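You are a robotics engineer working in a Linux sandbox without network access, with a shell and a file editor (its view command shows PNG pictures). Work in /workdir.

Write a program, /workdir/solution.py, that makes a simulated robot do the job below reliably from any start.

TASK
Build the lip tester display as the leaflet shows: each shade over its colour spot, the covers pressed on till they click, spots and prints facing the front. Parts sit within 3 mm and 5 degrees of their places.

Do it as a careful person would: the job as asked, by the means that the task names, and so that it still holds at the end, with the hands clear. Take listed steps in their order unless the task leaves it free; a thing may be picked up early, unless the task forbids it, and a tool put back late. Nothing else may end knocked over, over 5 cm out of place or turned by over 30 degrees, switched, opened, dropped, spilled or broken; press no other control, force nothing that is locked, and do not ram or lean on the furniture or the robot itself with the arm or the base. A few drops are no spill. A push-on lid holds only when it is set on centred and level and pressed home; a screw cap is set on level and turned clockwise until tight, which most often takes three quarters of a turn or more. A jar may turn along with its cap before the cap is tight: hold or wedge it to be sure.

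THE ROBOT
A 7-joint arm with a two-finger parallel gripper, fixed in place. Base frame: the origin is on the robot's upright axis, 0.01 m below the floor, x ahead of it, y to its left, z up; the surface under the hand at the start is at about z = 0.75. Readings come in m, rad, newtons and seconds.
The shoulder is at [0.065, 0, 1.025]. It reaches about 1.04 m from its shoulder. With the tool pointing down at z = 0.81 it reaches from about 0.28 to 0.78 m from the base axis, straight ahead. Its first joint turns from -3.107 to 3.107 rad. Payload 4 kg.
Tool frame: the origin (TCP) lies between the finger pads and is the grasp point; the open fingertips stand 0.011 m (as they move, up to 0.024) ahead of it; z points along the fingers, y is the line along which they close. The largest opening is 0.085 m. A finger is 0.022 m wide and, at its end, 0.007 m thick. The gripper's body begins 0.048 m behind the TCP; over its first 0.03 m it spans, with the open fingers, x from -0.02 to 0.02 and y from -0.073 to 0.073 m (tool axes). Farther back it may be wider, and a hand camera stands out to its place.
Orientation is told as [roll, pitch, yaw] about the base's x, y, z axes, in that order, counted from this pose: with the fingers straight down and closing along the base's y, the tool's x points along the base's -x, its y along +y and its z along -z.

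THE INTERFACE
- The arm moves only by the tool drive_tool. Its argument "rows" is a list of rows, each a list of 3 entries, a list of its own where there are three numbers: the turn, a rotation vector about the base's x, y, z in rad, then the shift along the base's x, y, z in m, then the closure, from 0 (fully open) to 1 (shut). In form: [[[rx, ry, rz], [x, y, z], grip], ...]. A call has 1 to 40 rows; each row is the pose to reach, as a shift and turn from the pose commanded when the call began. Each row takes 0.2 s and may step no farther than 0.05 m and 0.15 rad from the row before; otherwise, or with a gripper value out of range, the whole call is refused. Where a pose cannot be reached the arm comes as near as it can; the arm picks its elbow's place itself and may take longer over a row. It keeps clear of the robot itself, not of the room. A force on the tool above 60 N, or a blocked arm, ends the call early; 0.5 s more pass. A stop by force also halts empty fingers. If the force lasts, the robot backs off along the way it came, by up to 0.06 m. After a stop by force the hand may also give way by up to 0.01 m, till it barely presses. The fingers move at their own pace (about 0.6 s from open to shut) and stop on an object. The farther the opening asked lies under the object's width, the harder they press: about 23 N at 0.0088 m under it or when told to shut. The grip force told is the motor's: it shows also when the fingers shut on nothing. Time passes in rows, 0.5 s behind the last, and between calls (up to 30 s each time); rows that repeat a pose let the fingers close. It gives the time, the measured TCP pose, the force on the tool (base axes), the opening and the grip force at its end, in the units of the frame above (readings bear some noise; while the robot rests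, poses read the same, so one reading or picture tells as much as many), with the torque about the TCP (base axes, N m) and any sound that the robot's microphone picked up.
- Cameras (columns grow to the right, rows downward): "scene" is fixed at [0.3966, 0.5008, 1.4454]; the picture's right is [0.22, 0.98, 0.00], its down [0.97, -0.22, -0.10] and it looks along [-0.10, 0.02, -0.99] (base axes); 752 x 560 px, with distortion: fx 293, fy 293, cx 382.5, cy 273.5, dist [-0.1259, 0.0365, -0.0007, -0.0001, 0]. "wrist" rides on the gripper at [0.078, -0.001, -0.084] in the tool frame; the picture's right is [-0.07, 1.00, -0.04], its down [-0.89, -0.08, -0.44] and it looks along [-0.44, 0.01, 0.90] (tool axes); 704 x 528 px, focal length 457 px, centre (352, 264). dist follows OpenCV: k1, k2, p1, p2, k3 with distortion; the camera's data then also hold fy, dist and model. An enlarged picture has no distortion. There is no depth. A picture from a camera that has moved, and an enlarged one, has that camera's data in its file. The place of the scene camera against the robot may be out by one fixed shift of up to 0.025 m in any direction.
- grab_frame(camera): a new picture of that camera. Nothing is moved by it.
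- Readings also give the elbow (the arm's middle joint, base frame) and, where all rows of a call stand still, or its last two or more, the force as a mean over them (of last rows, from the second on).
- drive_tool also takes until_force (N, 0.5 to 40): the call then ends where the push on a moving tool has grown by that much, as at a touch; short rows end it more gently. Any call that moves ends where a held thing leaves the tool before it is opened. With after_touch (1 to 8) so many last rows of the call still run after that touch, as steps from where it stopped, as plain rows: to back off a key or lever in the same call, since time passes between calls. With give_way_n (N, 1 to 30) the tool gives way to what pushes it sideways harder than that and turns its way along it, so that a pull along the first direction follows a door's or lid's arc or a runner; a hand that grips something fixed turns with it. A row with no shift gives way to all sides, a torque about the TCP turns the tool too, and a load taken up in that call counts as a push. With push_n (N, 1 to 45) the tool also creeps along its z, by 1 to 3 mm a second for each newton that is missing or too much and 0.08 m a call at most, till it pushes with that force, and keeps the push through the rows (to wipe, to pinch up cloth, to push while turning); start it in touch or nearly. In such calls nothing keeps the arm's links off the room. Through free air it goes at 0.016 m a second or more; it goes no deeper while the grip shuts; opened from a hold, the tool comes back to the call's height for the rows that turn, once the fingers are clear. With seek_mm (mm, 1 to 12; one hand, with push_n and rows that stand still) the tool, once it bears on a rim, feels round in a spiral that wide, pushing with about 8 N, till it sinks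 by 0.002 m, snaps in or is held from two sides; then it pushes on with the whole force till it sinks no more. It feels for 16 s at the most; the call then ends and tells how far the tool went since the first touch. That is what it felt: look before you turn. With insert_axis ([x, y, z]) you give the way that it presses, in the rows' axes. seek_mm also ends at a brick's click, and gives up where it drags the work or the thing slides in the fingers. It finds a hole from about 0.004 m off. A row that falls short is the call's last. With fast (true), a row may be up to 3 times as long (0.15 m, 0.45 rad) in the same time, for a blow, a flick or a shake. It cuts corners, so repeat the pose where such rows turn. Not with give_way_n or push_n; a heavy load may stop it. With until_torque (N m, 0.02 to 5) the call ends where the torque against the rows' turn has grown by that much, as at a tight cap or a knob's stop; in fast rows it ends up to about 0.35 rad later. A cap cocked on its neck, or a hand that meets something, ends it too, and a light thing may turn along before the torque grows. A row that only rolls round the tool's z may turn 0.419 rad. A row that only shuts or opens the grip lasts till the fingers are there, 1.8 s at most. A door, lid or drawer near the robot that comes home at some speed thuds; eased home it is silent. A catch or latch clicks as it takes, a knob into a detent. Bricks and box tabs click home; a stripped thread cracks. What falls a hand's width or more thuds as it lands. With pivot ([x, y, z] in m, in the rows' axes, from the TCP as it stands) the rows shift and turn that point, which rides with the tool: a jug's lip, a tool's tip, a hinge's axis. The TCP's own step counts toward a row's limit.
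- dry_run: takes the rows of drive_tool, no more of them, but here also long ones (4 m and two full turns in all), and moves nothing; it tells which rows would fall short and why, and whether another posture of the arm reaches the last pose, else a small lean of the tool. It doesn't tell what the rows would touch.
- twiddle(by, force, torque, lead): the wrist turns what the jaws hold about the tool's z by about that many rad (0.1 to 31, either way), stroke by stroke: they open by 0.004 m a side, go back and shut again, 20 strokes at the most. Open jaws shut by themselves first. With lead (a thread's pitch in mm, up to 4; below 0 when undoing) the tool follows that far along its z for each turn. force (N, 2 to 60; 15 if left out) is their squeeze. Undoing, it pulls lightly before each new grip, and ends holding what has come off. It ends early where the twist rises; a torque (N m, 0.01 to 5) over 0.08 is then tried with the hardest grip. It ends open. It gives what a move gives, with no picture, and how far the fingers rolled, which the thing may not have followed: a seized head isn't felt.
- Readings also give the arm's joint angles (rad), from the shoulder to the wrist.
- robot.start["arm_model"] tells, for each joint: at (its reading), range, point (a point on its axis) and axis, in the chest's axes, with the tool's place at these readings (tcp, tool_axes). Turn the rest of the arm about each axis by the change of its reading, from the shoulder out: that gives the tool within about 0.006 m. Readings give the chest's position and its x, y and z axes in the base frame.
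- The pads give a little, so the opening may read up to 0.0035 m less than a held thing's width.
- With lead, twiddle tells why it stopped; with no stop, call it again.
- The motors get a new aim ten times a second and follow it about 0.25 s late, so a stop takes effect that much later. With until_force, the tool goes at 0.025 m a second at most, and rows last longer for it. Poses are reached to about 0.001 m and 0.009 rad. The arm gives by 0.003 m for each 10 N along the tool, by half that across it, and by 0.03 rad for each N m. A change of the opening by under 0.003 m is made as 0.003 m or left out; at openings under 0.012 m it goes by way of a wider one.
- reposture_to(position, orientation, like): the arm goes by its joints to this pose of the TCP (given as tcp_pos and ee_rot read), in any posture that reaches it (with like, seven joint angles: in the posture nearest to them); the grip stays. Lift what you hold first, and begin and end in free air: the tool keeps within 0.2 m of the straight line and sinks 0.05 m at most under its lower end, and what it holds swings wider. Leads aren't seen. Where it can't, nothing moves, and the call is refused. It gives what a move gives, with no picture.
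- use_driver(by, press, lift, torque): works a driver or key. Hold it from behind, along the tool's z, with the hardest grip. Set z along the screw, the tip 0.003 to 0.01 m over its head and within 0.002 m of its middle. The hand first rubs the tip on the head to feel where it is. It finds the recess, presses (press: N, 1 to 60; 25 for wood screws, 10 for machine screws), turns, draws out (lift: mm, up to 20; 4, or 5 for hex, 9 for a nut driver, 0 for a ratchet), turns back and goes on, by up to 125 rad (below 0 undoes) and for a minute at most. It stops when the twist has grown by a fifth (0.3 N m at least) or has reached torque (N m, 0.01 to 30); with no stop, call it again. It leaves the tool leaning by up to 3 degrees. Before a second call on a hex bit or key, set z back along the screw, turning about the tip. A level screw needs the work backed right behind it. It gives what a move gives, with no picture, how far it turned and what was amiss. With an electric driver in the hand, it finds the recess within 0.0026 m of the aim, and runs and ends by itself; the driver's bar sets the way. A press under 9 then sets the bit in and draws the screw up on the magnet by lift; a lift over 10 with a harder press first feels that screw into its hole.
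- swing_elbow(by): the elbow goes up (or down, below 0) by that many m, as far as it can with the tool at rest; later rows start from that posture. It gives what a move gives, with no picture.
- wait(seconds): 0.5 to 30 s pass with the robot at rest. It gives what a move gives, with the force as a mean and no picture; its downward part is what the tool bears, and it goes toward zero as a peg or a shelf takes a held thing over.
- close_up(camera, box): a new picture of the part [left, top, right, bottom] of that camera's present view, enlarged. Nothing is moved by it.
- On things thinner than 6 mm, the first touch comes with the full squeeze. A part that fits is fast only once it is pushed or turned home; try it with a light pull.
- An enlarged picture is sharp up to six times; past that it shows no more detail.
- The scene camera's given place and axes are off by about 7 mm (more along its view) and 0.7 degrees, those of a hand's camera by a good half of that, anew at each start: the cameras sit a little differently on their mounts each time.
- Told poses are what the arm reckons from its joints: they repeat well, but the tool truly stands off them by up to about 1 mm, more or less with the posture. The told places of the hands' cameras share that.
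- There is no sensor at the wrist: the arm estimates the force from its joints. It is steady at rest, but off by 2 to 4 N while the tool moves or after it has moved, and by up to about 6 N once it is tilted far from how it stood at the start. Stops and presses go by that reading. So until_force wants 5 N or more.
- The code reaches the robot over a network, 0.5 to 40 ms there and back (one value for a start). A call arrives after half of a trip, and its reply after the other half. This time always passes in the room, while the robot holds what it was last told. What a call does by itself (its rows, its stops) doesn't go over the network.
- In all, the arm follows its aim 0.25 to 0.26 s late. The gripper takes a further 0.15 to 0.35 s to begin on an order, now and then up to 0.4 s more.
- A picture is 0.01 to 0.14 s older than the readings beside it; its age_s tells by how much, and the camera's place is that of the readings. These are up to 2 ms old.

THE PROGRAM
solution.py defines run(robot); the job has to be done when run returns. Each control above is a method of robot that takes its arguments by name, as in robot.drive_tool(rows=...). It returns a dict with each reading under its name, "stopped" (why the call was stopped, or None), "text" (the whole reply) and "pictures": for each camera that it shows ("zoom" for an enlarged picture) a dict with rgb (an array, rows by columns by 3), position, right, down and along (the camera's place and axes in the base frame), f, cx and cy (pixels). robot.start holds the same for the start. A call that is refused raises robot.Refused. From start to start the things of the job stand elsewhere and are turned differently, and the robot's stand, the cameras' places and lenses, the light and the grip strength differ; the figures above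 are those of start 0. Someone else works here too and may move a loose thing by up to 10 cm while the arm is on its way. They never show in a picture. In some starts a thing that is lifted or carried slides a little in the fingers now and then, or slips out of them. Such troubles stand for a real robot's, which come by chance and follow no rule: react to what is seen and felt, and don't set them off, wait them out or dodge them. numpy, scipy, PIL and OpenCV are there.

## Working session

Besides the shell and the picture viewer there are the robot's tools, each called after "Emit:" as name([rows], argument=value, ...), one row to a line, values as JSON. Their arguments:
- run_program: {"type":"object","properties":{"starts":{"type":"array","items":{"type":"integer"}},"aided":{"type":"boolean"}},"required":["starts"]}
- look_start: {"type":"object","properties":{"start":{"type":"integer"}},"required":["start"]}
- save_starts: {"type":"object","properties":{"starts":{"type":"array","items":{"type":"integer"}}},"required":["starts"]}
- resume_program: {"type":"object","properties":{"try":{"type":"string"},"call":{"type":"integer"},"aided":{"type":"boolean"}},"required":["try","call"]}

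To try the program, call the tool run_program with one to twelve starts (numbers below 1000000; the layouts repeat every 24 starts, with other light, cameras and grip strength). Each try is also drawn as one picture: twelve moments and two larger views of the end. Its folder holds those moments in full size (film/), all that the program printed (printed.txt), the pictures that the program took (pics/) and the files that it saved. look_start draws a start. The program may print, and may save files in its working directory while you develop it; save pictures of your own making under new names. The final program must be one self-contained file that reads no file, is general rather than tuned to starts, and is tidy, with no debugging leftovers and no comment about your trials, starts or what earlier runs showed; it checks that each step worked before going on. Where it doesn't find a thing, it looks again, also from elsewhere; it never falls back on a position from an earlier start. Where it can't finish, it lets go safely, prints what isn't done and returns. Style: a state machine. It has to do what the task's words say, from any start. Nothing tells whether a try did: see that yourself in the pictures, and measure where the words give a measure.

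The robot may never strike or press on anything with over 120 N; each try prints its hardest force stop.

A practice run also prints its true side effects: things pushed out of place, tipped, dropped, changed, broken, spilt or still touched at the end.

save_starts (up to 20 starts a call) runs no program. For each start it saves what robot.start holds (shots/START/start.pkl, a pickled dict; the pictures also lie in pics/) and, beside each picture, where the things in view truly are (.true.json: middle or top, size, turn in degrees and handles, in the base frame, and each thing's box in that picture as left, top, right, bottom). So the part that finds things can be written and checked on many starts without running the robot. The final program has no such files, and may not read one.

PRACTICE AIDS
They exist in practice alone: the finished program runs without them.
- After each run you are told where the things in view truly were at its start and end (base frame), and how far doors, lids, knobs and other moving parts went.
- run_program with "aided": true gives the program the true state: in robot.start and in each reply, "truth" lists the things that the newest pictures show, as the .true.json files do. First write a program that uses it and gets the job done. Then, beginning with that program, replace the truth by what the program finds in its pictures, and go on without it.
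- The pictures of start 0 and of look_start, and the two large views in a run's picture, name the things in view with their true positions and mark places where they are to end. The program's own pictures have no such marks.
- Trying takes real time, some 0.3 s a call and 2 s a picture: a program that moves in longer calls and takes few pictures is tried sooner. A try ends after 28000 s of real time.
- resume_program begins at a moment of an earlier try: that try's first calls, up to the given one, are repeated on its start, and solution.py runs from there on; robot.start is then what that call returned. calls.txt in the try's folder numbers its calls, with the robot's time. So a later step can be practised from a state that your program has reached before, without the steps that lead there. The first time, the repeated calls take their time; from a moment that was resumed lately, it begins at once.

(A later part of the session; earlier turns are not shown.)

```bash
cd /workdir && cat src/40_scene*
```

```text
# ---------------------------------------------------------------- colours

def tint(rgb):
    """A colour without its brightness."""
    rgb = np.asarray(rgb, float) + 4
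    return rgb / rgb.sum(-1, keepdims=True)


def pair_shades(spots, tubes):
    """For each spot the index of the tube with its shade, and how clearly (about 1) the least clear two differ."""
    spots, tubes = (np.c_[tint(rgb), 0.12 * np.log(np.sum(rgb, axis=1) + 12)] for rgb in (spots, tubes))
    order = linear_sum_assignment(((spots[:, None] - tubes) ** 2).sum(2))[1]
    steps = [a - b for a, b in itertools.combinations(np.stack([spots, tubes[order]], 1), 2)]
    return order, min((spot @ tube / (spot @ spot) for spot, tube in steps), default=1.0)


def side_colour(part, views, solids, low, high):
    """The colour of a round part's side between two heights of its drawing, or None where no view shows it."""
    samples = []
    for view in views:
        eye = apply(inverse(part.frame), view.eye)
        if np.hypot(eye[0], eye[1]) > 0.3 * abs(eye[2]):
            points = np.array([part.point(*level(heading(eye) + side) * part.kind.tubes[0][0] + Z * z)
                               for side in (-0.6, -0.3, 0.3, 0.6) for z in np.linspace(low, high, 6)])
            samples.extend(view.colours(points)[view.sees(points, solids)])
    return np.median(samples, axis=0) if len(samples) > 8 else None


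def face_colours(part, views, solids, places, normal):
    """The colours at places of a flat face in the view that shows them best, or None."""
    points, normal = np.array([part.point(*place) for place in places]), part.frame[:3, :3] @ normal
    for view in sorted(views, key=lambda v: -unit(v.eye - points.mean(0)) @ normal):
        if unit(view.eye - points.mean(0)) @ normal > 0.22 and view.sees(points, solids).all():
            return view.colours(points)
    return None


def spot_colours(bar, views, solids):
    """The colours of the spots on the bar's front: none if it is plain, None if it is not seen."""
    places = [(x + dx, -19, z) for x in POCKETS + (-80, -40, 40, 80) for dx in (-4, 0, 4) for z in (8, 9, 10)]
    colours = face_colours(bar, views, solids, places, -Y)
    if colours is None:
        return None
    colours = np.median(colours.reshape(8, 9, 3), axis=1)
    contrast = np.linalg.norm(tint(colours[:4]) - np.median(tint(colours[4:]), axis=0), axis=1)
    return list(colours[:4]) if np.median(contrast) > 0.09 else []


def whiteness(bar, solids):
    """How far its bright top and wide pockets speak for a bar being the lipstick bar."""
    wide, narrow = (fit(Part(kind, bar.frame, bar.scale), bar.views, resting(bar, 0.001), solids, 0.002).match
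                    for kind in BARS)
    points = np.array([bar.point(x, y, 18) for x in (-80, -40, 0, 40, 80) for y in (-12, 12)])
    shades = [shade for view in bar.views for shade in view.colours(points)[view.sees(points, solids)].mean(1)]
    return wide - narrow + (0.3 * np.log(np.percentile(shades, 30) / 150) if shades else 0)


def turned_over(part, axis):
    """A copy of the part, turned half round about one of its own axes through its middle."""
    return part.at(turned(part.frame, part.frame[:3, :3] @ axis * np.pi, part.centre))


def streakiness(cup, views, solids):
    """How streaky the pictures are where the cup's wands would stick out."""
    steps = [np.zeros(1)]
    for view in views:
        across = level(heading(apply(inverse(cup.frame), view.eye)) + QUARTER)
        for z in (57, 59, 61):
            points = np.array([cup.point(*across * x + Z * z) for x in range(-10, 11)])
            seen = view.sees(points, solids + cup.solids()[:1])
            steps.append(np.abs(np.diff(np.log(view.colours(points).sum(1) + 30)))[seen[1:] & seen[:-1]])
    return np.concatenate(steps).mean()


def printed_poses(card, views, solids):
    """The card's poses with lettering high on this face: none if it is plain, None if it is not seen."""
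    width, thickness, height = card.kind.solids[0].half / MM * 2
    heights = np.linspace(max(25, height * 0.6), height * 0.88, 8)
    places = [(x, -thickness / 2, z) for x in np.linspace(-0.3, 0.3, 30) * width for z in heights]
    found = []
    for trial in [card] + [turned_over(card, Y)] * (not card.upright):
        colours = face_colours(trial, views, solids, places, -Y)
        if colours is None:
            return None
        shades = np.log(colours.sum(1) + 30).reshape(-1, len(heights))
        if np.abs(np.diff(shades, axis=0)).mean(0).max() > 0.085:
            found.append(trial.frame)
    return found


# ---------------------------------------------------------------- fitting parts as they rest

def ranked(parts):
    return sorted(parts, key=lambda part: -part.match)


def best_of(parts):
    return ranked(parts)[0]


def fit_propped(part, views, solids):
    """A fitted copy of a part that lies, maybe with one end up on something."""
    views = [view for view in views if view.frames(part.centre)]
    sizes = np.ptp(part.kind.skin, axis=0)
    if part.kind.tubes:
        tilts = [np.cross(Z, part.axis) * rise + Z * yaw for rise in (0, -0.33, 0.33) for yaw in (0, -0.25, 0.25)]
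    else:
        tilts = [0 * Z] + [np.cross(Z, axis) * rise / size for axis, size in zip(part.frame[:3, :3].T, sizes)
                           for rise in (-0.048, -0.032, -0.016, 0.016, 0.032, 0.048)
                           if abs(axis[2]) < 0.7 and abs(rise) < 0.6 * size]
    ways, reach = resting(part, 0.004, 0.005, 0.2), 0.006 if part.kind.tubes else 0.012
    return best_of(fit(part.at(turned(part.frame, tilt, part.centre)), views, ways, solids, reach) for tilt in tilts)


def fit_lying(part, views, solids):
    """A fitted copy of a lying part. Shape or colour tells its top from its foot."""
    ways, height = resting(part, 0.003, 0.004, 0.1), part.kind.height / MM

    def support(trial):
        return (trial.match - 0.5) * sum(len(points) for _, points, _ in visible_edges(trial, views, solids))

    trials = [part] + [turned_over(part, X)] * (part.kind in (LIPSTICK, *BARS))
    trials = [fit_propped(trial, views, solids) for trial in trials]
    part = max(trials, key=support) if part.kind in BARS else best_of(trials)
    if part.match < 0.3:
        return part
    if part.kind in (COVER, GLOSS):
        fit(part, views, ways, solids)
        foot, top = (side_colour(part, views, solids, z, z + 2) for z in (1, height - 3))
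        if foot is not None and top is not None and (tint(top).min() < tint(foot).min()) != (part.kind is COVER):
            part = turned_over(part, X)
    elif part.kind is CUP:
        fit(part, views, ways, solids)
        other = part.at(part.seat(0, 0, 50) @ pose(axes=turn(X * np.pi)))
        part = max(part, other, key=lambda cup: streakiness(cup, views, solids))
    fit(part, views, ways, solids, 0.003)
    if part.roll:
        part.match = min(part.match, end_agreement(part, views, solids) + 0.2)
    return part


def tipped(part, axis, moves):
    """Copies of a part tipped over the edges of its foot at both ends of an axis, so far that it moves this much."""
    half = np.linalg.norm(part.kind.solids[0].half * axis)
    for side, move in itertools.product((-1, 1), moves):
        rotvec = part.frame[:3, :3] @ np.cross(Z, axis) * side * move / max(2 * half, part.kind.height)
        yield part.at(turned(part.frame, rotvec, part.point(*axis * side * half / MM)))


def fit_standing(part, views, solids, slack):
    """A fitted copy of a standing part. A card may lean in its slot."""
    trials, ways, height = [part.at(part.frame)], resting(part, slack), part.kind.height
    if part.kind in CARDS:
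        trials += tipped(part, Y, (0.004, 0.008, 0.012) if part.kind is HEADER else (0.002,))
        ways = np.vstack([ways, np.r_[-height / 2 * part.frame[:3, 1], part.frame[:3, 0]] * 0.03])
    return best_of(fit(trial, views, ways, solids, slack) for trial in trials)


def fit_askew(part, views, solids):
    """A fitted copy of a standing part whose foot may have caught on a rim, or that leans in a wide pocket."""
    ways = resting(part, 0.003, 0.003, 0.004 / np.ptp(part.kind.skin))
    axes = map(level, np.radians(np.arange(0, 180, 30 if part.kind.tubes else 90)))
    moves = (0.005, 0.01, 0.016, 0.024) + (0.033, 0.042) * bool(part.kind.tubes)
    return best_of(fit(trial, views, ways, solids, 0.006) for axis in axes for trial in tipped(part, axis, moves))


# ---------------------------------------------------------------- other things on the table

def textured_points(views):
    """Points in space from features that two views share."""
    sift, matcher, points = cv2.SIFT_create(700), cv2.BFMatcher(), [np.zeros((0, 3))]
    features = [(view, *sift.detectAndCompute(cv2.cvtColor(view.rgb, cv2.COLOR_RGB2GRAY), None)) for view in views]
    for (a, keys_a, marks_a), (b, keys_b, marks_b) in itertools.combinations(features, 2):
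        if min(len(keys_a), len(keys_b)) < 10 or not 0.08 < np.linalg.norm(a.eye - b.eye) < 0.4:
            continue
        pairs = [m for m, n in matcher.knnMatch(marks_a, marks_b, k=2) if m.distance < 0.8 * n.distance]
        if pairs:
            ray_a = a.rays(np.array([keys_a[m.queryIdx].pt for m in pairs]))
            ray_b = b.rays(np.array([keys_b[m.trainIdx].pt for m in pairs]))
            normal, base = np.cross(ray_a, ray_b), b.eye - a.eye
            depth = (np.cross(base, ray_b) * normal).sum(1) / np.maximum((normal ** 2).sum(1), 1e-9)
            good = (np.abs(unit(normal) @ base) < 0.0012) & (depth > 0.1) & (depth < 0.8)
            points.append((a.eye + depth[:, None] * ray_a)[good])
    return np.unique(np.vstack(points).round(3), axis=0)


def heaps_in(views, known, floor):
    """Groups of textured points that stand over the table and are not on a known solid."""
    points = textured_points(views)
    keep = points[:, 2] > floor + 0.012
    for solid in known:
        keep &= solid.distance(points) > 0.015
    labels = fclusterdata(points[keep], 0.07, 'distance') if keep.sum() > 1 else []
    return [points[keep][labels == label] for label in np.unique(labels)]


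def board_through(points, floor):
    """The leaning board that most of the points lie on, or None."""
    triples = points[np.random.default_rng(0).integers(len(points), size=(300, 3))]
    normals = unit(np.cross(triples[:, 1] - triples[:, 0], triples[:, 2] - triples[:, 0]))
    on = np.abs(normals @ points.T - (normals * triples[:, 0]).sum(1, keepdims=True)) < 0.004
    on &= np.abs(np.abs(normals[:, 2:]) - 0.5) < 0.2
    points = points[on[on.sum(1).argmax()]]
    if len(points) < 15 or np.ptp(points[:, 2]) < 0.06:
        return None
    middle = points.mean(0)
    normal = np.linalg.svd(points - middle, full_matrices=False)[2][2]
    normal *= np.sign(normal[2])
    across = unit(np.cross(Z, normal))
    up = np.cross(normal, across)
    foot = middle + up * (floor - middle[2]) / up[2]
    along = (points - foot) @ across / MM
    return box((along.min() - 30, along.max() + 30), (-10, 420), (-60, 2)).moved(pose(foot, np.c_[across, up, normal]))


def carton_under(points, floor):
    """The low carton whose print the points are, or None."""
    top = np.median(points, axis=0)
    if len(points) < 8 or top[2] > floor + 0.06:
        return None
    return rod(28, (floor - top[2]) / MM, 0).moved(pose(top))


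# ---------------------------------------------------------------- the table

STANDING, LYING, ROLLED = np.eye(3), turn(Y * QUARTER), turn(X * QUARTER)
FOUND = 0.5


def tumbles(kind):
    """The attitudes in which a kind of part is looked for when it does not stand as it should."""
    if kind.tubes:
        return [LYING]
    return {PANEL: [LYING, LYING.T, STANDING], HEADER: [STANDING]}.get(kind, [STANDING, ROLLED])


class Place:
    """Where a part may be put: its pose on a holder, or on the table, and how deep it goes in."""

    def __init__(self, holder, frame, depth=None):
        self.holder, self.local, self.depth = holder, frame, depth or 0.0
        if holder:
            self.local = inverse(holder.frame) @ frame
            self.depth = depth or max(0.0, holder.kind.height * holder.scale - self.local[2, 3])

    @property
    def frame(self):
        return self.holder.frame @ self.local if self.holder else self.local


class Scene:
    """All that is known about the table."""

    def __init__(self, base):
        self.base, self.parts, self.clutter, self.vacant, self.missed = base, [base], [], [], {}
        self.floor, self.scale = base.frame[2, 3], base.scale

    def all(self, kind):
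        return [part for part in self.parts if part.kind is kind]

    @property
    def rack(self):
        return self.all(RACK)[0]

    def lacks(self, kind):
        return len(self.all(kind)) < STOCK[kind]

    def add(self, part, holder=None):
        part.holder = holder
        self.parts.append(part)
        return part

    def group(self, part):
        """The part and all that it carries."""
        return [part] + [p for child in self.parts if child.holder is part for p in self.group(child)]

    def move(self, part, frame):
        change = frame @ inverse(part.frame)
        for member in self.group(part):
            member.frame = change @ member.frame

    def solids(self, but=()):
        return [solid for part in self.parts if part not in but for solid in part.solids()]

    def obstacles(self, but=()):
        table = Solid(pose(Z * (self.floor - 0.1)), (3, 3, 0.1))
        return [*self.solids(but), *self.clutter, *itertools.chain(*self.missed.values()), table]

    def holder_of(self, part):
        """The base, rack or tray that a part stands on, or None."""
        return next((holder for holder in self.parts if holder.kind in (BASE, RACK, TRAY)
                     and holder.solids()[0].distance(np.r_[part.centre[:2], holder.centre[2]]) < 0), None)

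    def forget(self, part):
        self.parts = [other for other in self.parts if other not in self.group(part)]

    def miss(self, part):
        """Forgets a part that is not seen any more. The arm keeps clear of its place till it turns up."""
        self.missed[part.kind] = part.solids()
        self.forget(part)

    def lift(self, part):
        """Notes that a part has left its place."""
        if not part.holder:
            self.vacant += [part.point(x, 0, 0) for x in (-60, 0, 60)] if part.kind in BARS else [part.centre]
        part.holder = None

    def stops(self, part):
        """Places where a part can be put down for a new grip."""
        if part.kind in (PANEL, HEADER, STRIP):
            slots = [(self.rack, (0, y, 5), yaw) for kind, y, yaw in RACK_SLOTS if kind is part.kind]
            slots += [(self.base, foot, 0.0) for kind, foot in BASE_SLOTS if kind is part.kind]
            places = [Place(holder, holder.seat(*foot, yaw + half))
                      for holder, foot, yaw in slots for half in (0, np.pi)]
        else:
            attitudes = STANDING, LYING.T if part.kind.tubes and part.kind is not CUP else turn(Z * QUARTER)
            laid = [self.laid(part.kind, turn(Z * heading(spot - SHOULDER)) @ attitude, spot, self.floor)
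                    for spot in self.vacant for attitude in attitudes]
            places = [Place(None, each.frame) for each in laid]
        others = [solid for other in self.parts if other is not part for solid in other.solids()] + self.clutter

        def free(place):
            skin = part.at(place.frame).skin()
            skin = skin[skin[:, 2] > self.floor + 0.035] if place.holder else skin
            return all(solid.distance(skin).min() > (0.002 if place.holder else 0.025) for solid in others)

        return sorted(filter(free, places), key=lambda place: abs(np.linalg.norm(place.frame[:2, 3]) - 0.55))[:10]

    def stands(self, part):
        """Places where a bar or the strip that has tumbled can be stood on end."""
        if part.upright or part.kind not in BLOCKS:
            return []
        feet = self.stops(part) if part.kind is STRIP else [
            Place(self.base, self.base.seat(0, 33, 24, yaw)) for yaw in np.arange(8) * np.pi / 4]
        ends = [self.laid(part.kind, end, np.zeros(2), 0).frame for end in (LYING, LYING.T)]
        return [Place(foot.holder, foot.frame @ end, foot.depth) for foot in feet for end in ends]

    def laid(self, kind, attitude, spot, height):
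        """A part that rests in this attitude on a surface, with its middle over a spot."""
        part = Part(kind, pose(axes=attitude), self.scale)
        return part.at(pose(np.r_[spot[:2] - part.centre[:2], height - part.skin()[:, 2].min()], attitude))

    def places(self, kind, chart, count, attitude, height, by_colour=False):
        """The likeliest places of a kind of thing at a height (mm) over the table that no known part takes up."""
        yaws, solids = np.arange(0, 2 * np.pi, 2.5 * chart.cell / np.ptp(kind.skin, axis=0).max()), self.solids()
        if kind.tubes:
            yaws = [0.0] if attitude is STANDING else np.radians(np.arange(0, 360 if kind is LIPSTICK else 180, 12))
        model = self.laid(kind, attitude, np.zeros(2), self.floor + height * MM * self.scale)
        places = chart.search(model, yaws, 2 * count + 100, by_colour)
        return itertools.islice((place for place in places if not self.taken(place, solids)), count)

    def standing(self, kind, chart, count):
        """Candidates for a thing that stands, fitted to the chart's views, the best first."""
        heights = {COVER: (14, 0, 24), GLOSS: (5,), PANEL: (5,), HEADER: (5,), STRIP: (5,)}.get(kind, (0,))
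        solids = self.solids()
        return ranked(fit(part, chart.views, resting(part, 0.003), solids)
                      for height in heights for part in self.places(kind, chart, count, STANDING, height))

    def tumbled(self, kind, chart):
        """Candidates for a part that lies or leans, fitted to the chart's views, the best first."""
        heights = (3, 12, 24, 62, 102) if kind.tubes else (0, 12, 24, 36, 48)
        solids, by_colour = self.solids(), {False, bool(kind.tubes)}
        return ranked(fit_lying(part, chart.views, solids)
                      for options in itertools.product(tumbles(kind), heights, by_colour)
                      for part in self.places(kind, chart, 4, *options))

    def taken(self, part, solids):
        """Whether the part would be sunk into the table, or its middle in or against one of the solids."""
        room = 0.6 * part.kind.solids[0].half.min()
        return part.skin()[:, 2].min() < self.floor - 0.005 or any(
            np.linalg.norm(s.centre - part.centre) < s.radius + room and s.distance(part.centre) < room for s in solids)

    def adopt(self, candidates, count):
        """Adds the best of the candidates that keep clear of each other, up to a count."""
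        added = []
        for part in ranked(candidates):
            if len(added) < count and part.match > FOUND and not self.taken(part, self.solids()):
                added.append(self.add(part))
        return added
```

```bash
cd /workdir && cat src/50_plan* src/60_arm*
```

```text
# ---------------------------------------------------------------- reach and room

SHOULDER = np.array([0.06, 0.0, 1.025])
UPPER_ARM, FOREARM, HAND_LENGTH = 0.421, 0.314, 0.31
DOWN = np.diag([-1.0, 1.0, -1.0])
LOOSE_HEIGHT = 0.1


def turns(rotvecs):
    return Rotation.from_rotvec(rotvecs).as_matrix()


def stances_of(frames):
    """Tool poses as the wrist's bearing, radius and height from the shoulder, the tool's lean (2) and its twist."""
    wrist = frames[:, :3, 3] - HAND_LENGTH * frames[:, :3, 2] - SHOULDER
    bearing = heading(wrist.T)
    local = turns(-np.outer(bearing, Z)) @ frames[:, :3, :3]
    lean = unit(np.cross(-Z, local[:, :, 2])) * np.arccos(np.clip(-local[:, 2:, 2], -1, 1))
    twist = heading((turns(-lean) @ local)[:, :, 0].T)
    return np.c_[bearing, np.hypot(wrist[:, 0], wrist[:, 1]), wrist[:, 2], lean[:, :2], twist]


def frames_of(stances):
    frames, bearing = np.tile(np.eye(4), (len(stances), 1, 1)), turns(stances[:, :1] * Z)
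    frames[:, :3, :3] = bearing @ turns(stances[:, 3:] * [1, 1, 0]) @ turns((stances[:, 5:] + np.pi) * Z) @ DOWN
    frames[:, :3, 3] = (SHOULDER + bearing[:, :, 0] * stances[:, 1:2] + stances[:, 2:3] * Z
                        + HAND_LENGTH * frames[:, :3, 2])
    return frames


def forearms(frames):
    """The wrists' places and the forearms' directions, with the elbow up."""
    wrist = frames[:, :3, 3] - HAND_LENGTH * frames[:, :3, 2]
    span, out = np.linalg.norm(wrist - SHOULDER, axis=1, keepdims=True), unit(wrist - SHOULDER)
    cosine = np.clip((FOREARM ** 2 + span ** 2 - UPPER_ARM ** 2) / (2 * FOREARM * span), -1, 1)
    return wrist, cosine * out - np.sqrt(1 - cosine ** 2) * unit(Z - out[:, 2:] * out)


def strain(frames):
    """How near to its limits the arm comes at each pose: 0 is at ease, infinity is out of reach."""
    bearing, radius, height, _, _, twist = stances_of(frames).T
    forearm = forearms(frames)[1]
    in_tool = np.einsum('nij,ni->nj', frames[:, :3, :3], forearm)
    sideways = np.c_[-np.sin(bearing), np.cos(bearing), 0 * bearing]
    roll = np.arctan2((frames[:, :3, 2] * sideways).sum(1), (frames[:, :3, 2] * np.cross(sideways, forearm)).sum(1))
    bend = np.arccos(np.clip(in_tool[:, 2], -1, 1))
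    last_joint = twist + wrap(heading(in_tool.T) - twist)
    limits = [(np.hypot(radius, height), 0.69, 0.729), (radius, 0.28, 0.2), (height, -0.02, -0.12),
              (np.abs(bearing), 1.45, 1.85), (bend, 1.7, 1.95), (bend, 0.4, 0.12), (np.abs(roll), 0.7, 1.9),
              (np.abs(last_joint), 2.1, 2.8)]
    excess = np.array([np.maximum((value - easy) / (limit - easy), 0) for value, easy, limit in limits])
    return np.where(excess.max(0) > 1, np.inf, (excess ** 2).sum(0) + 0.05 * np.abs(twist))


class Hand:
    """Points all over the hand at one opening, with the solids that it holds, in the tool frame."""

    def __init__(self, gap, held=()):
        fingers = finger_solids(gap)
        groups = [(fingers[:4], 0.005, 0.0), (fingers[4:], 0.007, 0.001), (HAND_BODY, 0.012, 0.004), (held, 0.008, 0.0)]
        pieces = [(solid, solid.surface(step), margin) for solids, step, margin in groups for solid in solids]
        self.centres = np.array([solid.centre for solid, _, _ in pieces])
        self.radii = np.array([solid.radius + margin for solid, _, margin in pieces])
        self.points = np.vstack([points for _, points, _ in pieces])
        self.piece = np.repeat(np.arange(len(pieces)), [len(points) for _, points, _ in pieces])
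        self.margins = np.array([margin for _, _, margin in pieces])[self.piece]

    def lowest(self, frame):
        return apply(frame, self.points)[:, 2].min()

    def room(self, frames, solids, enough):
        """How far hand and forearm keep from the solids at each pose, counted up to what is enough."""
        axes, origins = frames[:, :3, :3].transpose(0, 2, 1), frames[:, None, :3, 3]
        wrist, forearm = forearms(frames)
        arm = wrist[:, None] - forearm[:, None] * np.linspace(0, 0.25, 6)[:, None]
        balls = np.hstack([arm, self.centres @ axes + origins])
        points, room = self.points @ axes + origins, np.full(len(frames), enough)
        for solid in solids:
            distance = solid.distance(balls)
            room = np.minimum(room, distance[:, :6].min(1) - 0.065)
            near = (distance[:, 6:] - self.radii < room[:, None]) & (room[:, None] > -0.005)
            if near.any():
                which, point = np.nonzero(near[:, self.piece])
                np.minimum.at(room, which, solid.distance(points[which, point]) - self.margins[point])
        return room


empty_hand = lru_cache(64)(Hand)


def rows_along(stances, pace):
    """Poses a row apart through the stances: gently at the start, at the end and near the robot's own pole."""
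    fine = np.vstack([np.linspace(a, b, 20) for a, b in zip(stances, stances[1:])])
    frames = frames_of(fine)
    steps = [max(np.divide(apart(a, b), (0.044, 0.13))) / pace for a, b in zip(frames, frames[1:])]
    progress = np.r_[0, np.cumsum(steps * np.interp(fine[1:, 0], (1.35, 1.6), (1, 2)))]
    count = int(progress[-1]) + 3
    speed = np.minimum(np.minimum(np.arange(count), np.arange(count)[::-1]) + 1, 3)
    marks = np.cumsum(speed) / speed.sum() * progress[-1]
    return frames_of(np.array([np.interp(marks, progress, column) for column in fine.T]).T)


def raised(stance, height):
    height = min(height, 0.55)
    return np.r_[stance[0], min(stance[1], np.sqrt(0.72 ** 2 - height ** 2)), height, stance[3:]]


def route(start, goal, hand, solids, floor):
    """Stances that lead from one pose to another in reach and clear of everything, or None."""
    frames = np.array([start, goal])
    ends, room = stances_of(frames), hand.room(frames, solids, 0.02)

    def free(way):
        path = rows_along(way, 0.5)
        away = np.linalg.norm(path[:, None, :3, 3] - frames[:, :3, 3], axis=2)
        needed = np.minimum((np.minimum(room - 0.002, 0.01) + 0.05 * away).min(1), 0.018)
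        return (np.isfinite(strain(path)[away[:, 0] > 0.02]).all()
                and all((hand.room(path[i::3], solids, 0.02) >= needed[i::3]).all() for i in range(3)))

    def climb(end):
        top = np.r_[min(end[0], 1.4), 0.46, 0.5, 0, 0, np.clip(end[5], -2.6, 2.6)]
        steps = np.random.default_rng(0).normal(size=(80, 6)) * [0.2, 0.08, 0.08, 0.15, 0.2, 0.2]
        exits = (raised(end + step, end[2] + step[2] + 0.08) for step in steps * np.linspace(0, 1.5, 80)[:, None])
        return next((way for way in ([end, exit_, top] for exit_ in exits) if free(way)), None)

    if np.linalg.norm((start - goal)[:2, 3]) < 0.03 and apart(start, goal)[1] < 0.3 and free(ends):
        return list(ends)
    least = ends[:, 2] + np.maximum([floor + LOOSE_HEIGHT - hand.lowest(frame) for frame in frames], 0)
    for height in np.arange(min(least.min(), 0.5), 0.56, 0.04):
        way = [ends[0], *[raised(end, max(own, height)) for end, own in zip(ends, least)], ends[1]]
        if free(way):
            return way
    up = climb(ends[0])
    down = up and climb(ends[1])
    return down and up + down[::-1]


# ---------------------------------------------------------------- grasps

HOVER = 0.055
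SPINS = np.array([pose(axes=turn(Z * angle)) for angle in np.radians(np.arange(0, 360, 15))])
TILTS = np.radians([0] + [side * tilt for tilt in (5, 10, 16, 24, 32, 40, 48, 56, 64) for side in (-1, 1)])

# Where a kind may be held: the closing axis, the width, places (x, y), heights of the fingertips' lowest corner
# (the best first) and a cost.
HOLDS = {
    PANEL: [(Y, 47, [(0, 21.5)], (52, 60), 0.0), (X, 8, [(0, 18)], (54, 64), 0.1)],
    HEADER: [(Y, 5, [(0, 0)], (170, 180), 0.0), (Y, 5, [(-25, 0), (25, 0)], (170, 180), 0.8)],
    STRIP: [(Y, 4, [(x, 0) for x in (0, -20, 20, -40, 40, -48, -54, -59)], (24, 27, 30), 0.0)],
    LIPSTICK: [(Y, 21, [(0, 0)], (16, 18.5, 21, 5, -5), 0.0)],
    GLOSS: [(Y, 18, [(0, 0)], (52, 62, 36, 20), 0.0)],
    COVER: [(Y, 21, [(0, 0)], (24, 31, 14, 3, -6), 0.0)],
    CUP: [(Y, 28, [(0, 0)], (28, 34, 40, 14), 0.0)],
    **{bar: [(Y, 38, [(x, 0) for x in (0, -20, 20, -40, 40, -60, 60)], (2.5,), 0.0)] for bar in BARS},
}
LEANS = {STRIP: (X * 0.13, X * 0.16, X * 0.19), CUP: (Y * 0.13, Y * -0.13)}

# A pose of the tool in a part's frame, the part's width there and how awkward it is.
Grip = namedtuple('Grip', 'frame width cost')


def tilted_tool(closing, tilt):
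    ahead = turn(closing * tilt) @ -Z
    return np.c_[np.cross(closing, ahead), closing, ahead]


def holds_on(part):
    """The frame within the part in which its holds are told, and these. A rolled block is held across as it lies."""
    if not part.roll:
        return np.eye(4), HOLDS[part.kind]
    block, axes = part.kind.solids[0], turn(X * part.roll)
    _, width, height = np.abs(block.half @ axes) * 2 / MM
    return (pose((block.centre - axes[:, 2] * height / 2 * MM) * part.scale, axes),
            [(Y, width, [(x, 0) for x in (0, -20, 20, -40, 40)], (max(height / 8, height - 26),), 0.0)])


def grips_on(part):
    (rest, holds), from_top = holds_on(part), part.upright or part.roll
    bites, tilts = (0.006,) if part.kind in BARS else (0.01,), TILTS
    if not from_top:
        bites, tilts = (0.008, 0.004, 0.0), np.r_[TILTS, np.radians([-110, -90, -75, 75, 90, 110])]
    for axis, width, places, lows, cost in holds:
        width, sides = width * MM * part.scale, (1,) if part.kind.tubes else (1, -1)
        for place, (rank, low), tilt, side, bite in itertools.product(places, enumerate(lows), tilts, sides, bites):
            axes = tilted_tool(axis * side, tilt)
            pad = np.r_[place, low] * MM * part.scale + Z * (bite * np.cos(tilt) + 0.011 * abs(np.sin(tilt)))
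            slant = abs(tilt) if from_top else abs(abs(tilt) - QUARTER) / 2
            yield Grip(rest @ pose(pad - axes[:, 2] * (tip_reach(width) - bite), axes), width,
                       cost + 0.2 * rank + slant + slant ** 2 + (place[0] / 50) ** 2 + 40 * (bites[0] - bite))


def ease(frames):
    """The strain of going straight down to each pose."""
    return np.maximum(strain(frames), strain(pose(Z * HOVER) @ frames))


def crowding(frames, hand, solids, least=0.0008):
    """How tight it is for the hand at each pose; infinite where it would touch something."""
    room, around = hand.room(frames, solids, 0.003), hand.room(pose(Z * 0.008) @ frames, solids, 0.01)
    return np.where(room < least, np.inf, (1 - room / 0.003) ** 2 + (1 - around / 0.01) ** 2)


def pose_costs(frames, hand, solids, **options):
    """How awkward it is to go straight down to each pose; infinite where it cannot be done."""
    costs = ease(frames)
    reached = np.isfinite(costs)
    if reached.any():
        costs[reached] += crowding(frames[reached], hand, solids, **options)
    return costs


def spun(kind, frame):
    """The poses of a part that come to the same: a round one may be turned about its axis."""
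    return frame @ (SPINS if kind.tubes else SPINS[:1])


def releases(part, seat):
    """The poses in which a part may be let go at a seat. Some may lean in their opening's mouth and slide home."""
    leaning = [seat @ pose(Z * 0.011 * part.scale, turn(lean)) for lean in LEANS.get(part.kind, ())]
    return np.vstack([spun(part.kind, frame) for frame in (seat, *leaning)])


def opening_at(frame, width, solids):
    """The widest opening about a part at which the fingers keep clear."""
    gaps = [width + extra for extra in (0.016, 0.012, 0.009, 0.006)]
    rooms = [empty_hand(gap).room(shifted(frame, Z * 0.002)[None], solids, 0.004)[0] for gap in gaps]
    return next(gap for gap, room in zip(gaps, rooms) if room >= min(max(rooms) - 0.0003, (gap - width) / 3))


Transfer = namedtuple('Transfer', 'cost part grip pick release')


def hand_with(part, grip):
    return Hand(grip.width, part.at(inverse(grip.frame)).solids())


def plan_release(part, grip, seat, solids, **options):
    """The cost and pose of the best way to let a part go at a seat."""
    frames = releases(part, seat)
    costs = pose_costs(frames @ grip.frame, empty_hand(grip.width + 0.006), solids, **options)
    costs += 3 * np.linalg.norm(frames[:, :3, 2] - seat[:3, 2], axis=1)
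    return costs.min(), frames[costs.argmin()]


def plan_transfer(part, seat, solids, floor):
    """The least awkward transfer of a part to a seat among the solids, or None."""
    grips, found = list(grips_on(part)), []
    bounds = np.array([grip.cost for grip in grips])
    for frames in (spun(part.kind, part.frame), releases(part, seat)):
        bounds += ease(np.vstack([frames @ grip.frame for grip in grips])).reshape(len(grips), -1).min(1)
    for index in np.argsort(bounds):
        if bounds[index] >= min([transfer.cost + 0.2 for transfer in found], default=np.inf):
            break
        grip = grips[index]
        picks, hand = spun(part.kind, part.frame) @ grip.frame, empty_hand(grip.width + 0.006)
        if hand.room(picks[:1], part.solids(), 0.003)[0] > 0.001:
            costs = pose_costs(picks, hand, solids)
            cost, release = plan_release(part, grip, seat, solids) if np.isfinite(costs).any() else (np.inf, None)
            if np.isfinite(cost):
                found.append(Transfer(grip.cost + costs.min() + cost, part, grip, picks[costs.argmin()], release))
    for transfer in sorted(found, key=lambda transfer: transfer.cost)[:6]:
        ends = pose(Z * HOVER) @ [transfer.pick, transfer.release @ transfer.grip.frame]
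        if route(*ends, hand_with(part, transfer.grip), solids, floor):
            return transfer
    return None


def touches(point):
    """Tool poses in which the shut fingertips rest on a point, and how awkward each is."""
    frames = []
    for tilt in np.linspace(-0.3, 0.3, 7):
        axes = tilted_tool(Y, tilt)
        corner = np.array([-0.009 * np.sign(round(axes[2, 0], 6)), 0, tip_reach(0)])
        frames.append(pose(point) @ SPINS @ pose(-axes @ corner, axes))
    frames = np.vstack(frames)
    return frames, 30 * (1 + frames[:, 2, 2])


def plan_press(part, solids):
    """The pose in which the shut fingertips rest on the top of a standing tube, or None."""
    frames, costs = touches(part.point(0, 0, part.kind.height / MM))
    costs += pose_costs(frames, empty_hand(0), solids)
    return frames[costs.argmin()] if np.isfinite(costs).any() else None


# The tool's pose on top of a part, the shift of the fingertips and that of the part.
Drag = namedtuple('Drag', 'part frame shift travel')


def plan_drag(part, solids):
    """The drag with the fingertips that gets a part clearest of its neighbours, or None. A lying tube rolls."""
    skin, hand = part.skin(), empty_hand(0)

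    def room(travel):
        distance = np.min([solid.distance(skin + travel) for solid in solids[:-1]], axis=0).clip(None, 0.05)
        return distance.min() + distance.mean() - 0.3 * max(np.linalg.norm((part.centre + travel)[:2]), 0.68)

    shifts = [0.026 * level(angle) for angle in np.radians(np.arange(0, 360, 15))]
    travels = [(shift + part.axis * (shift @ part.axis)) / 2 if part.kind.tubes else shift for shift in shifts]
    frames, costs = touches(np.r_[part.centre[:2], skin[:, 2].max()])
    costs += pose_costs(frames, hand, solids)
    for shift, travel in sorted(zip(shifts, travels), key=lambda pair: -room(pair[1])):
        total = costs + pose_costs(pose(shift) @ frames, hand, solids) - np.abs(frames[:, :3, 0] @ unit(shift))
        if room(travel) > room(0) + 0.002 and np.isfinite(total).any():
            return Drag(part, frames[total.argmin()], shift, travel)
    return None


# ---------------------------------------------------------------- sliding a holder

SLIDE_GAP, SLIDE_STEP = 0.072, 0.01
HOPELESS = 10

# The tool's poses, a step apart, with the sides of its open fingers against a holder or a part in it.
Slide = namedtuple('Slide', 'holder frames')


def finger_rests(part, side):
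    """Tool poses with both open fingers just clear of the front (-1) or the back (1) of a part."""
    _, depth, height = part.kind.solids[0].half * part.scale
    for flip, tilt in itertools.product((1, -1), np.radians(np.arange(-36, 37, 6))):
        axes = tilted_tool(X * flip, tilt)
        outward = axes[:, 0] * np.sign(axes[1, 0] * side)
        hooked = axes[1, 2] * side > 0
        bite = 0.012 if hooked else 0.008
        corner = np.array([0, side * (depth + 0.003 + hooked * bite * abs(np.tan(tilt))), 2 * height - bite])
        yield part.frame @ pose(corner + 0.011 * outward - tip_reach(SLIDE_GAP) * axes[:, 2], axes)


def plan_slide(holder, handle, side, drawback, steps, scene):
    """The best slide of a holder by one side of a handle, or None if none is worth it.

    The drawback is a function of the holder's motion. Paths are arcs along which two fingers push without slipping.
    """
    others, hand, found = scene.obstacles(scene.group(holder)), empty_hand(SLIDE_GAP), []
    skin, ahead = holder.skin()[::3], -side * handle.frame[:3, 1]

    def room(motion):
        return min(solid.distance(apply(motion, skin)).min() for solid in others[:-1])

    needed = min(room(np.eye(4)) - 0.001, 0.015)
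    for skew, curve in itertools.product((0, -0.2, 0.2, -0.4, 0.4), (0, -1.2, 1.2, -2.4, 2.4)):
        step = shifted(turned(np.eye(4), Z * curve * SLIDE_STEP, holder.centre), turn(Z * skew) @ ahead * SLIDE_STEP)
        path = [np.eye(4)]
        while len(path) <= steps and room(path[-1] @ step) > needed:
            path = path + [path[-1] @ step]
            found.append((drawback(path[-1]) + 0.5 + 0.04 * len(path) * (1 + abs(skew) + abs(curve) / 6), path))
    rests = np.array(list(finger_rests(handle, side)))
    first = pose_costs(rests, hand, scene.obstacles()) + 2 * (1 + rests[:, 2, 2])
    for cost, path in sorted(found, key=lambda entry: entry[0])[:40]:
        costs = first + pose_costs(path[-1] @ rests, hand, others)
        if cost < drawback(np.eye(4)) and np.isfinite(costs).any():
            return Slide(holder, np.array(path) @ rests[costs.argmin()])
    return None


def reach_drawback(demands, motion):
    """Each demand is tool poses that ride with a holder and their costs; one pose of each has to be in reach."""
    return sum(np.min(costs + ease(motion @ frames), initial=HOPELESS) for frames, costs in demands)


def pick_demand(part, seat, solids):
    grips = list(grips_on(part))
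    return (np.array([part.frame @ grip.frame for grip in grips]),
            np.array([grip.cost + plan_release(part, grip, seat, solids)[0] for grip in grips]))


def seat_demand(part, solids):
    grips = [grip for grip in grips_on(part) if grip.cost < 2.5]
    frames = np.vstack([releases(part, part.frame) @ grip.frame for grip in grips])
    costs = np.repeat([grip.cost for grip in grips], len(frames) // len(grips))
    return frames, costs + crowding(frames, empty_hand(grips[0].width + 0.006), solids)
# ---------------------------------------------------------------- the arm

class Arm:
    """Moves the tool. Rows are reckoned from the measured pose, so a short move takes up what a long one missed."""

    def __init__(self, robot):
        self.robot, self.opening, self.sounds = robot, OPEN, []
        self.note(robot.start)

    def note(self, reply):
        self.frame = pose(reply['tcp_pos'], Rotation.from_euler('xyz', reply['ee_rot']).as_matrix() @ DOWN)
        self.gap, self.force, self.joints = reply['finger_gap'], reply['contact_force'], reply['joint angles']
        stop = reply.get('stopped') or ''
        self.dropped, self.bumped = 'left the tool' in stop, 'its limit' in stop or 'something outside' in stop
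        if reply.get('heard'):
            self.sounds.append(str(reply['heard']))
        return reply

    def drive(self, frames, **options):
        """Runs through the poses and tells whether it got to the last."""
        closure = float(np.clip(1 - self.opening / OPEN, 0, 1))
        for first in range(0, len(frames), 40):
            rows = [[rotvec_of(frame @ inverse(self.frame)).tolist(), (frame - self.frame)[:3, 3].tolist(), closure]
                    for frame in frames[first:first + 40]]
            reply = self.note(self.robot.drive_tool(rows=rows, **options))
            if reply['stopped'] or 'out of reach' in reply['text']:
                return False
        return True

    def follow(self, way, pace):
        frames = rows_along(way, pace)
        return self.drive([*frames, frames[-1]])

    def line_to(self, goal, step, **options):
        start = self.frame
        count = int(max(np.divide(apart(start, goal), (step, 0.04)))) + 1
        shift, rotvec = (goal - start)[:3, 3], rotvec_of(goal @ inverse(start))
        return self.drive([shifted(turned(start, rotvec * share, start[:3, 3]), shift * share)
                           for share in np.arange(1, count + 1) / count], **options)

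    def shift(self, by, step, **options):
        return self.line_to(shifted(self.frame, by), step, **options)

    def open_to(self, gap):
        self.opening = gap
        self.drive([self.frame])

    def rest(self, seconds):
        self.note(self.robot.wait(seconds=seconds))

    def seek(self):
        self.drive([self.frame] * 2, push_n=10, seek_mm=4, insert_axis=[0, 0, -1])

    def raise_elbow(self):
        if abs(self.joints[2]) > 0.9:
            with suppress(self.robot.Refused):
                self.note(self.robot.swing_elbow(by=0.3))

    def unwind(self):
        """Takes up the plain posture, elbow up, high over the table."""
        bearing = float(np.clip(stances_of(self.frame[None])[0, 0], 0, 1.2))
        home = frames_of(np.array([[bearing, 0.45, 0.385, 0, 0, 0]]))[0]
        angles = Rotation.from_matrix(home[:3, :3] @ DOWN).as_euler('xyz')
        self.note(self.robot.reposture_to(position=home[:3, 3].tolist(), orientation=angles.tolist(),
                                          like=[bearing, 0.33, 0, 1.3, 0, 1.5, 0]))
```

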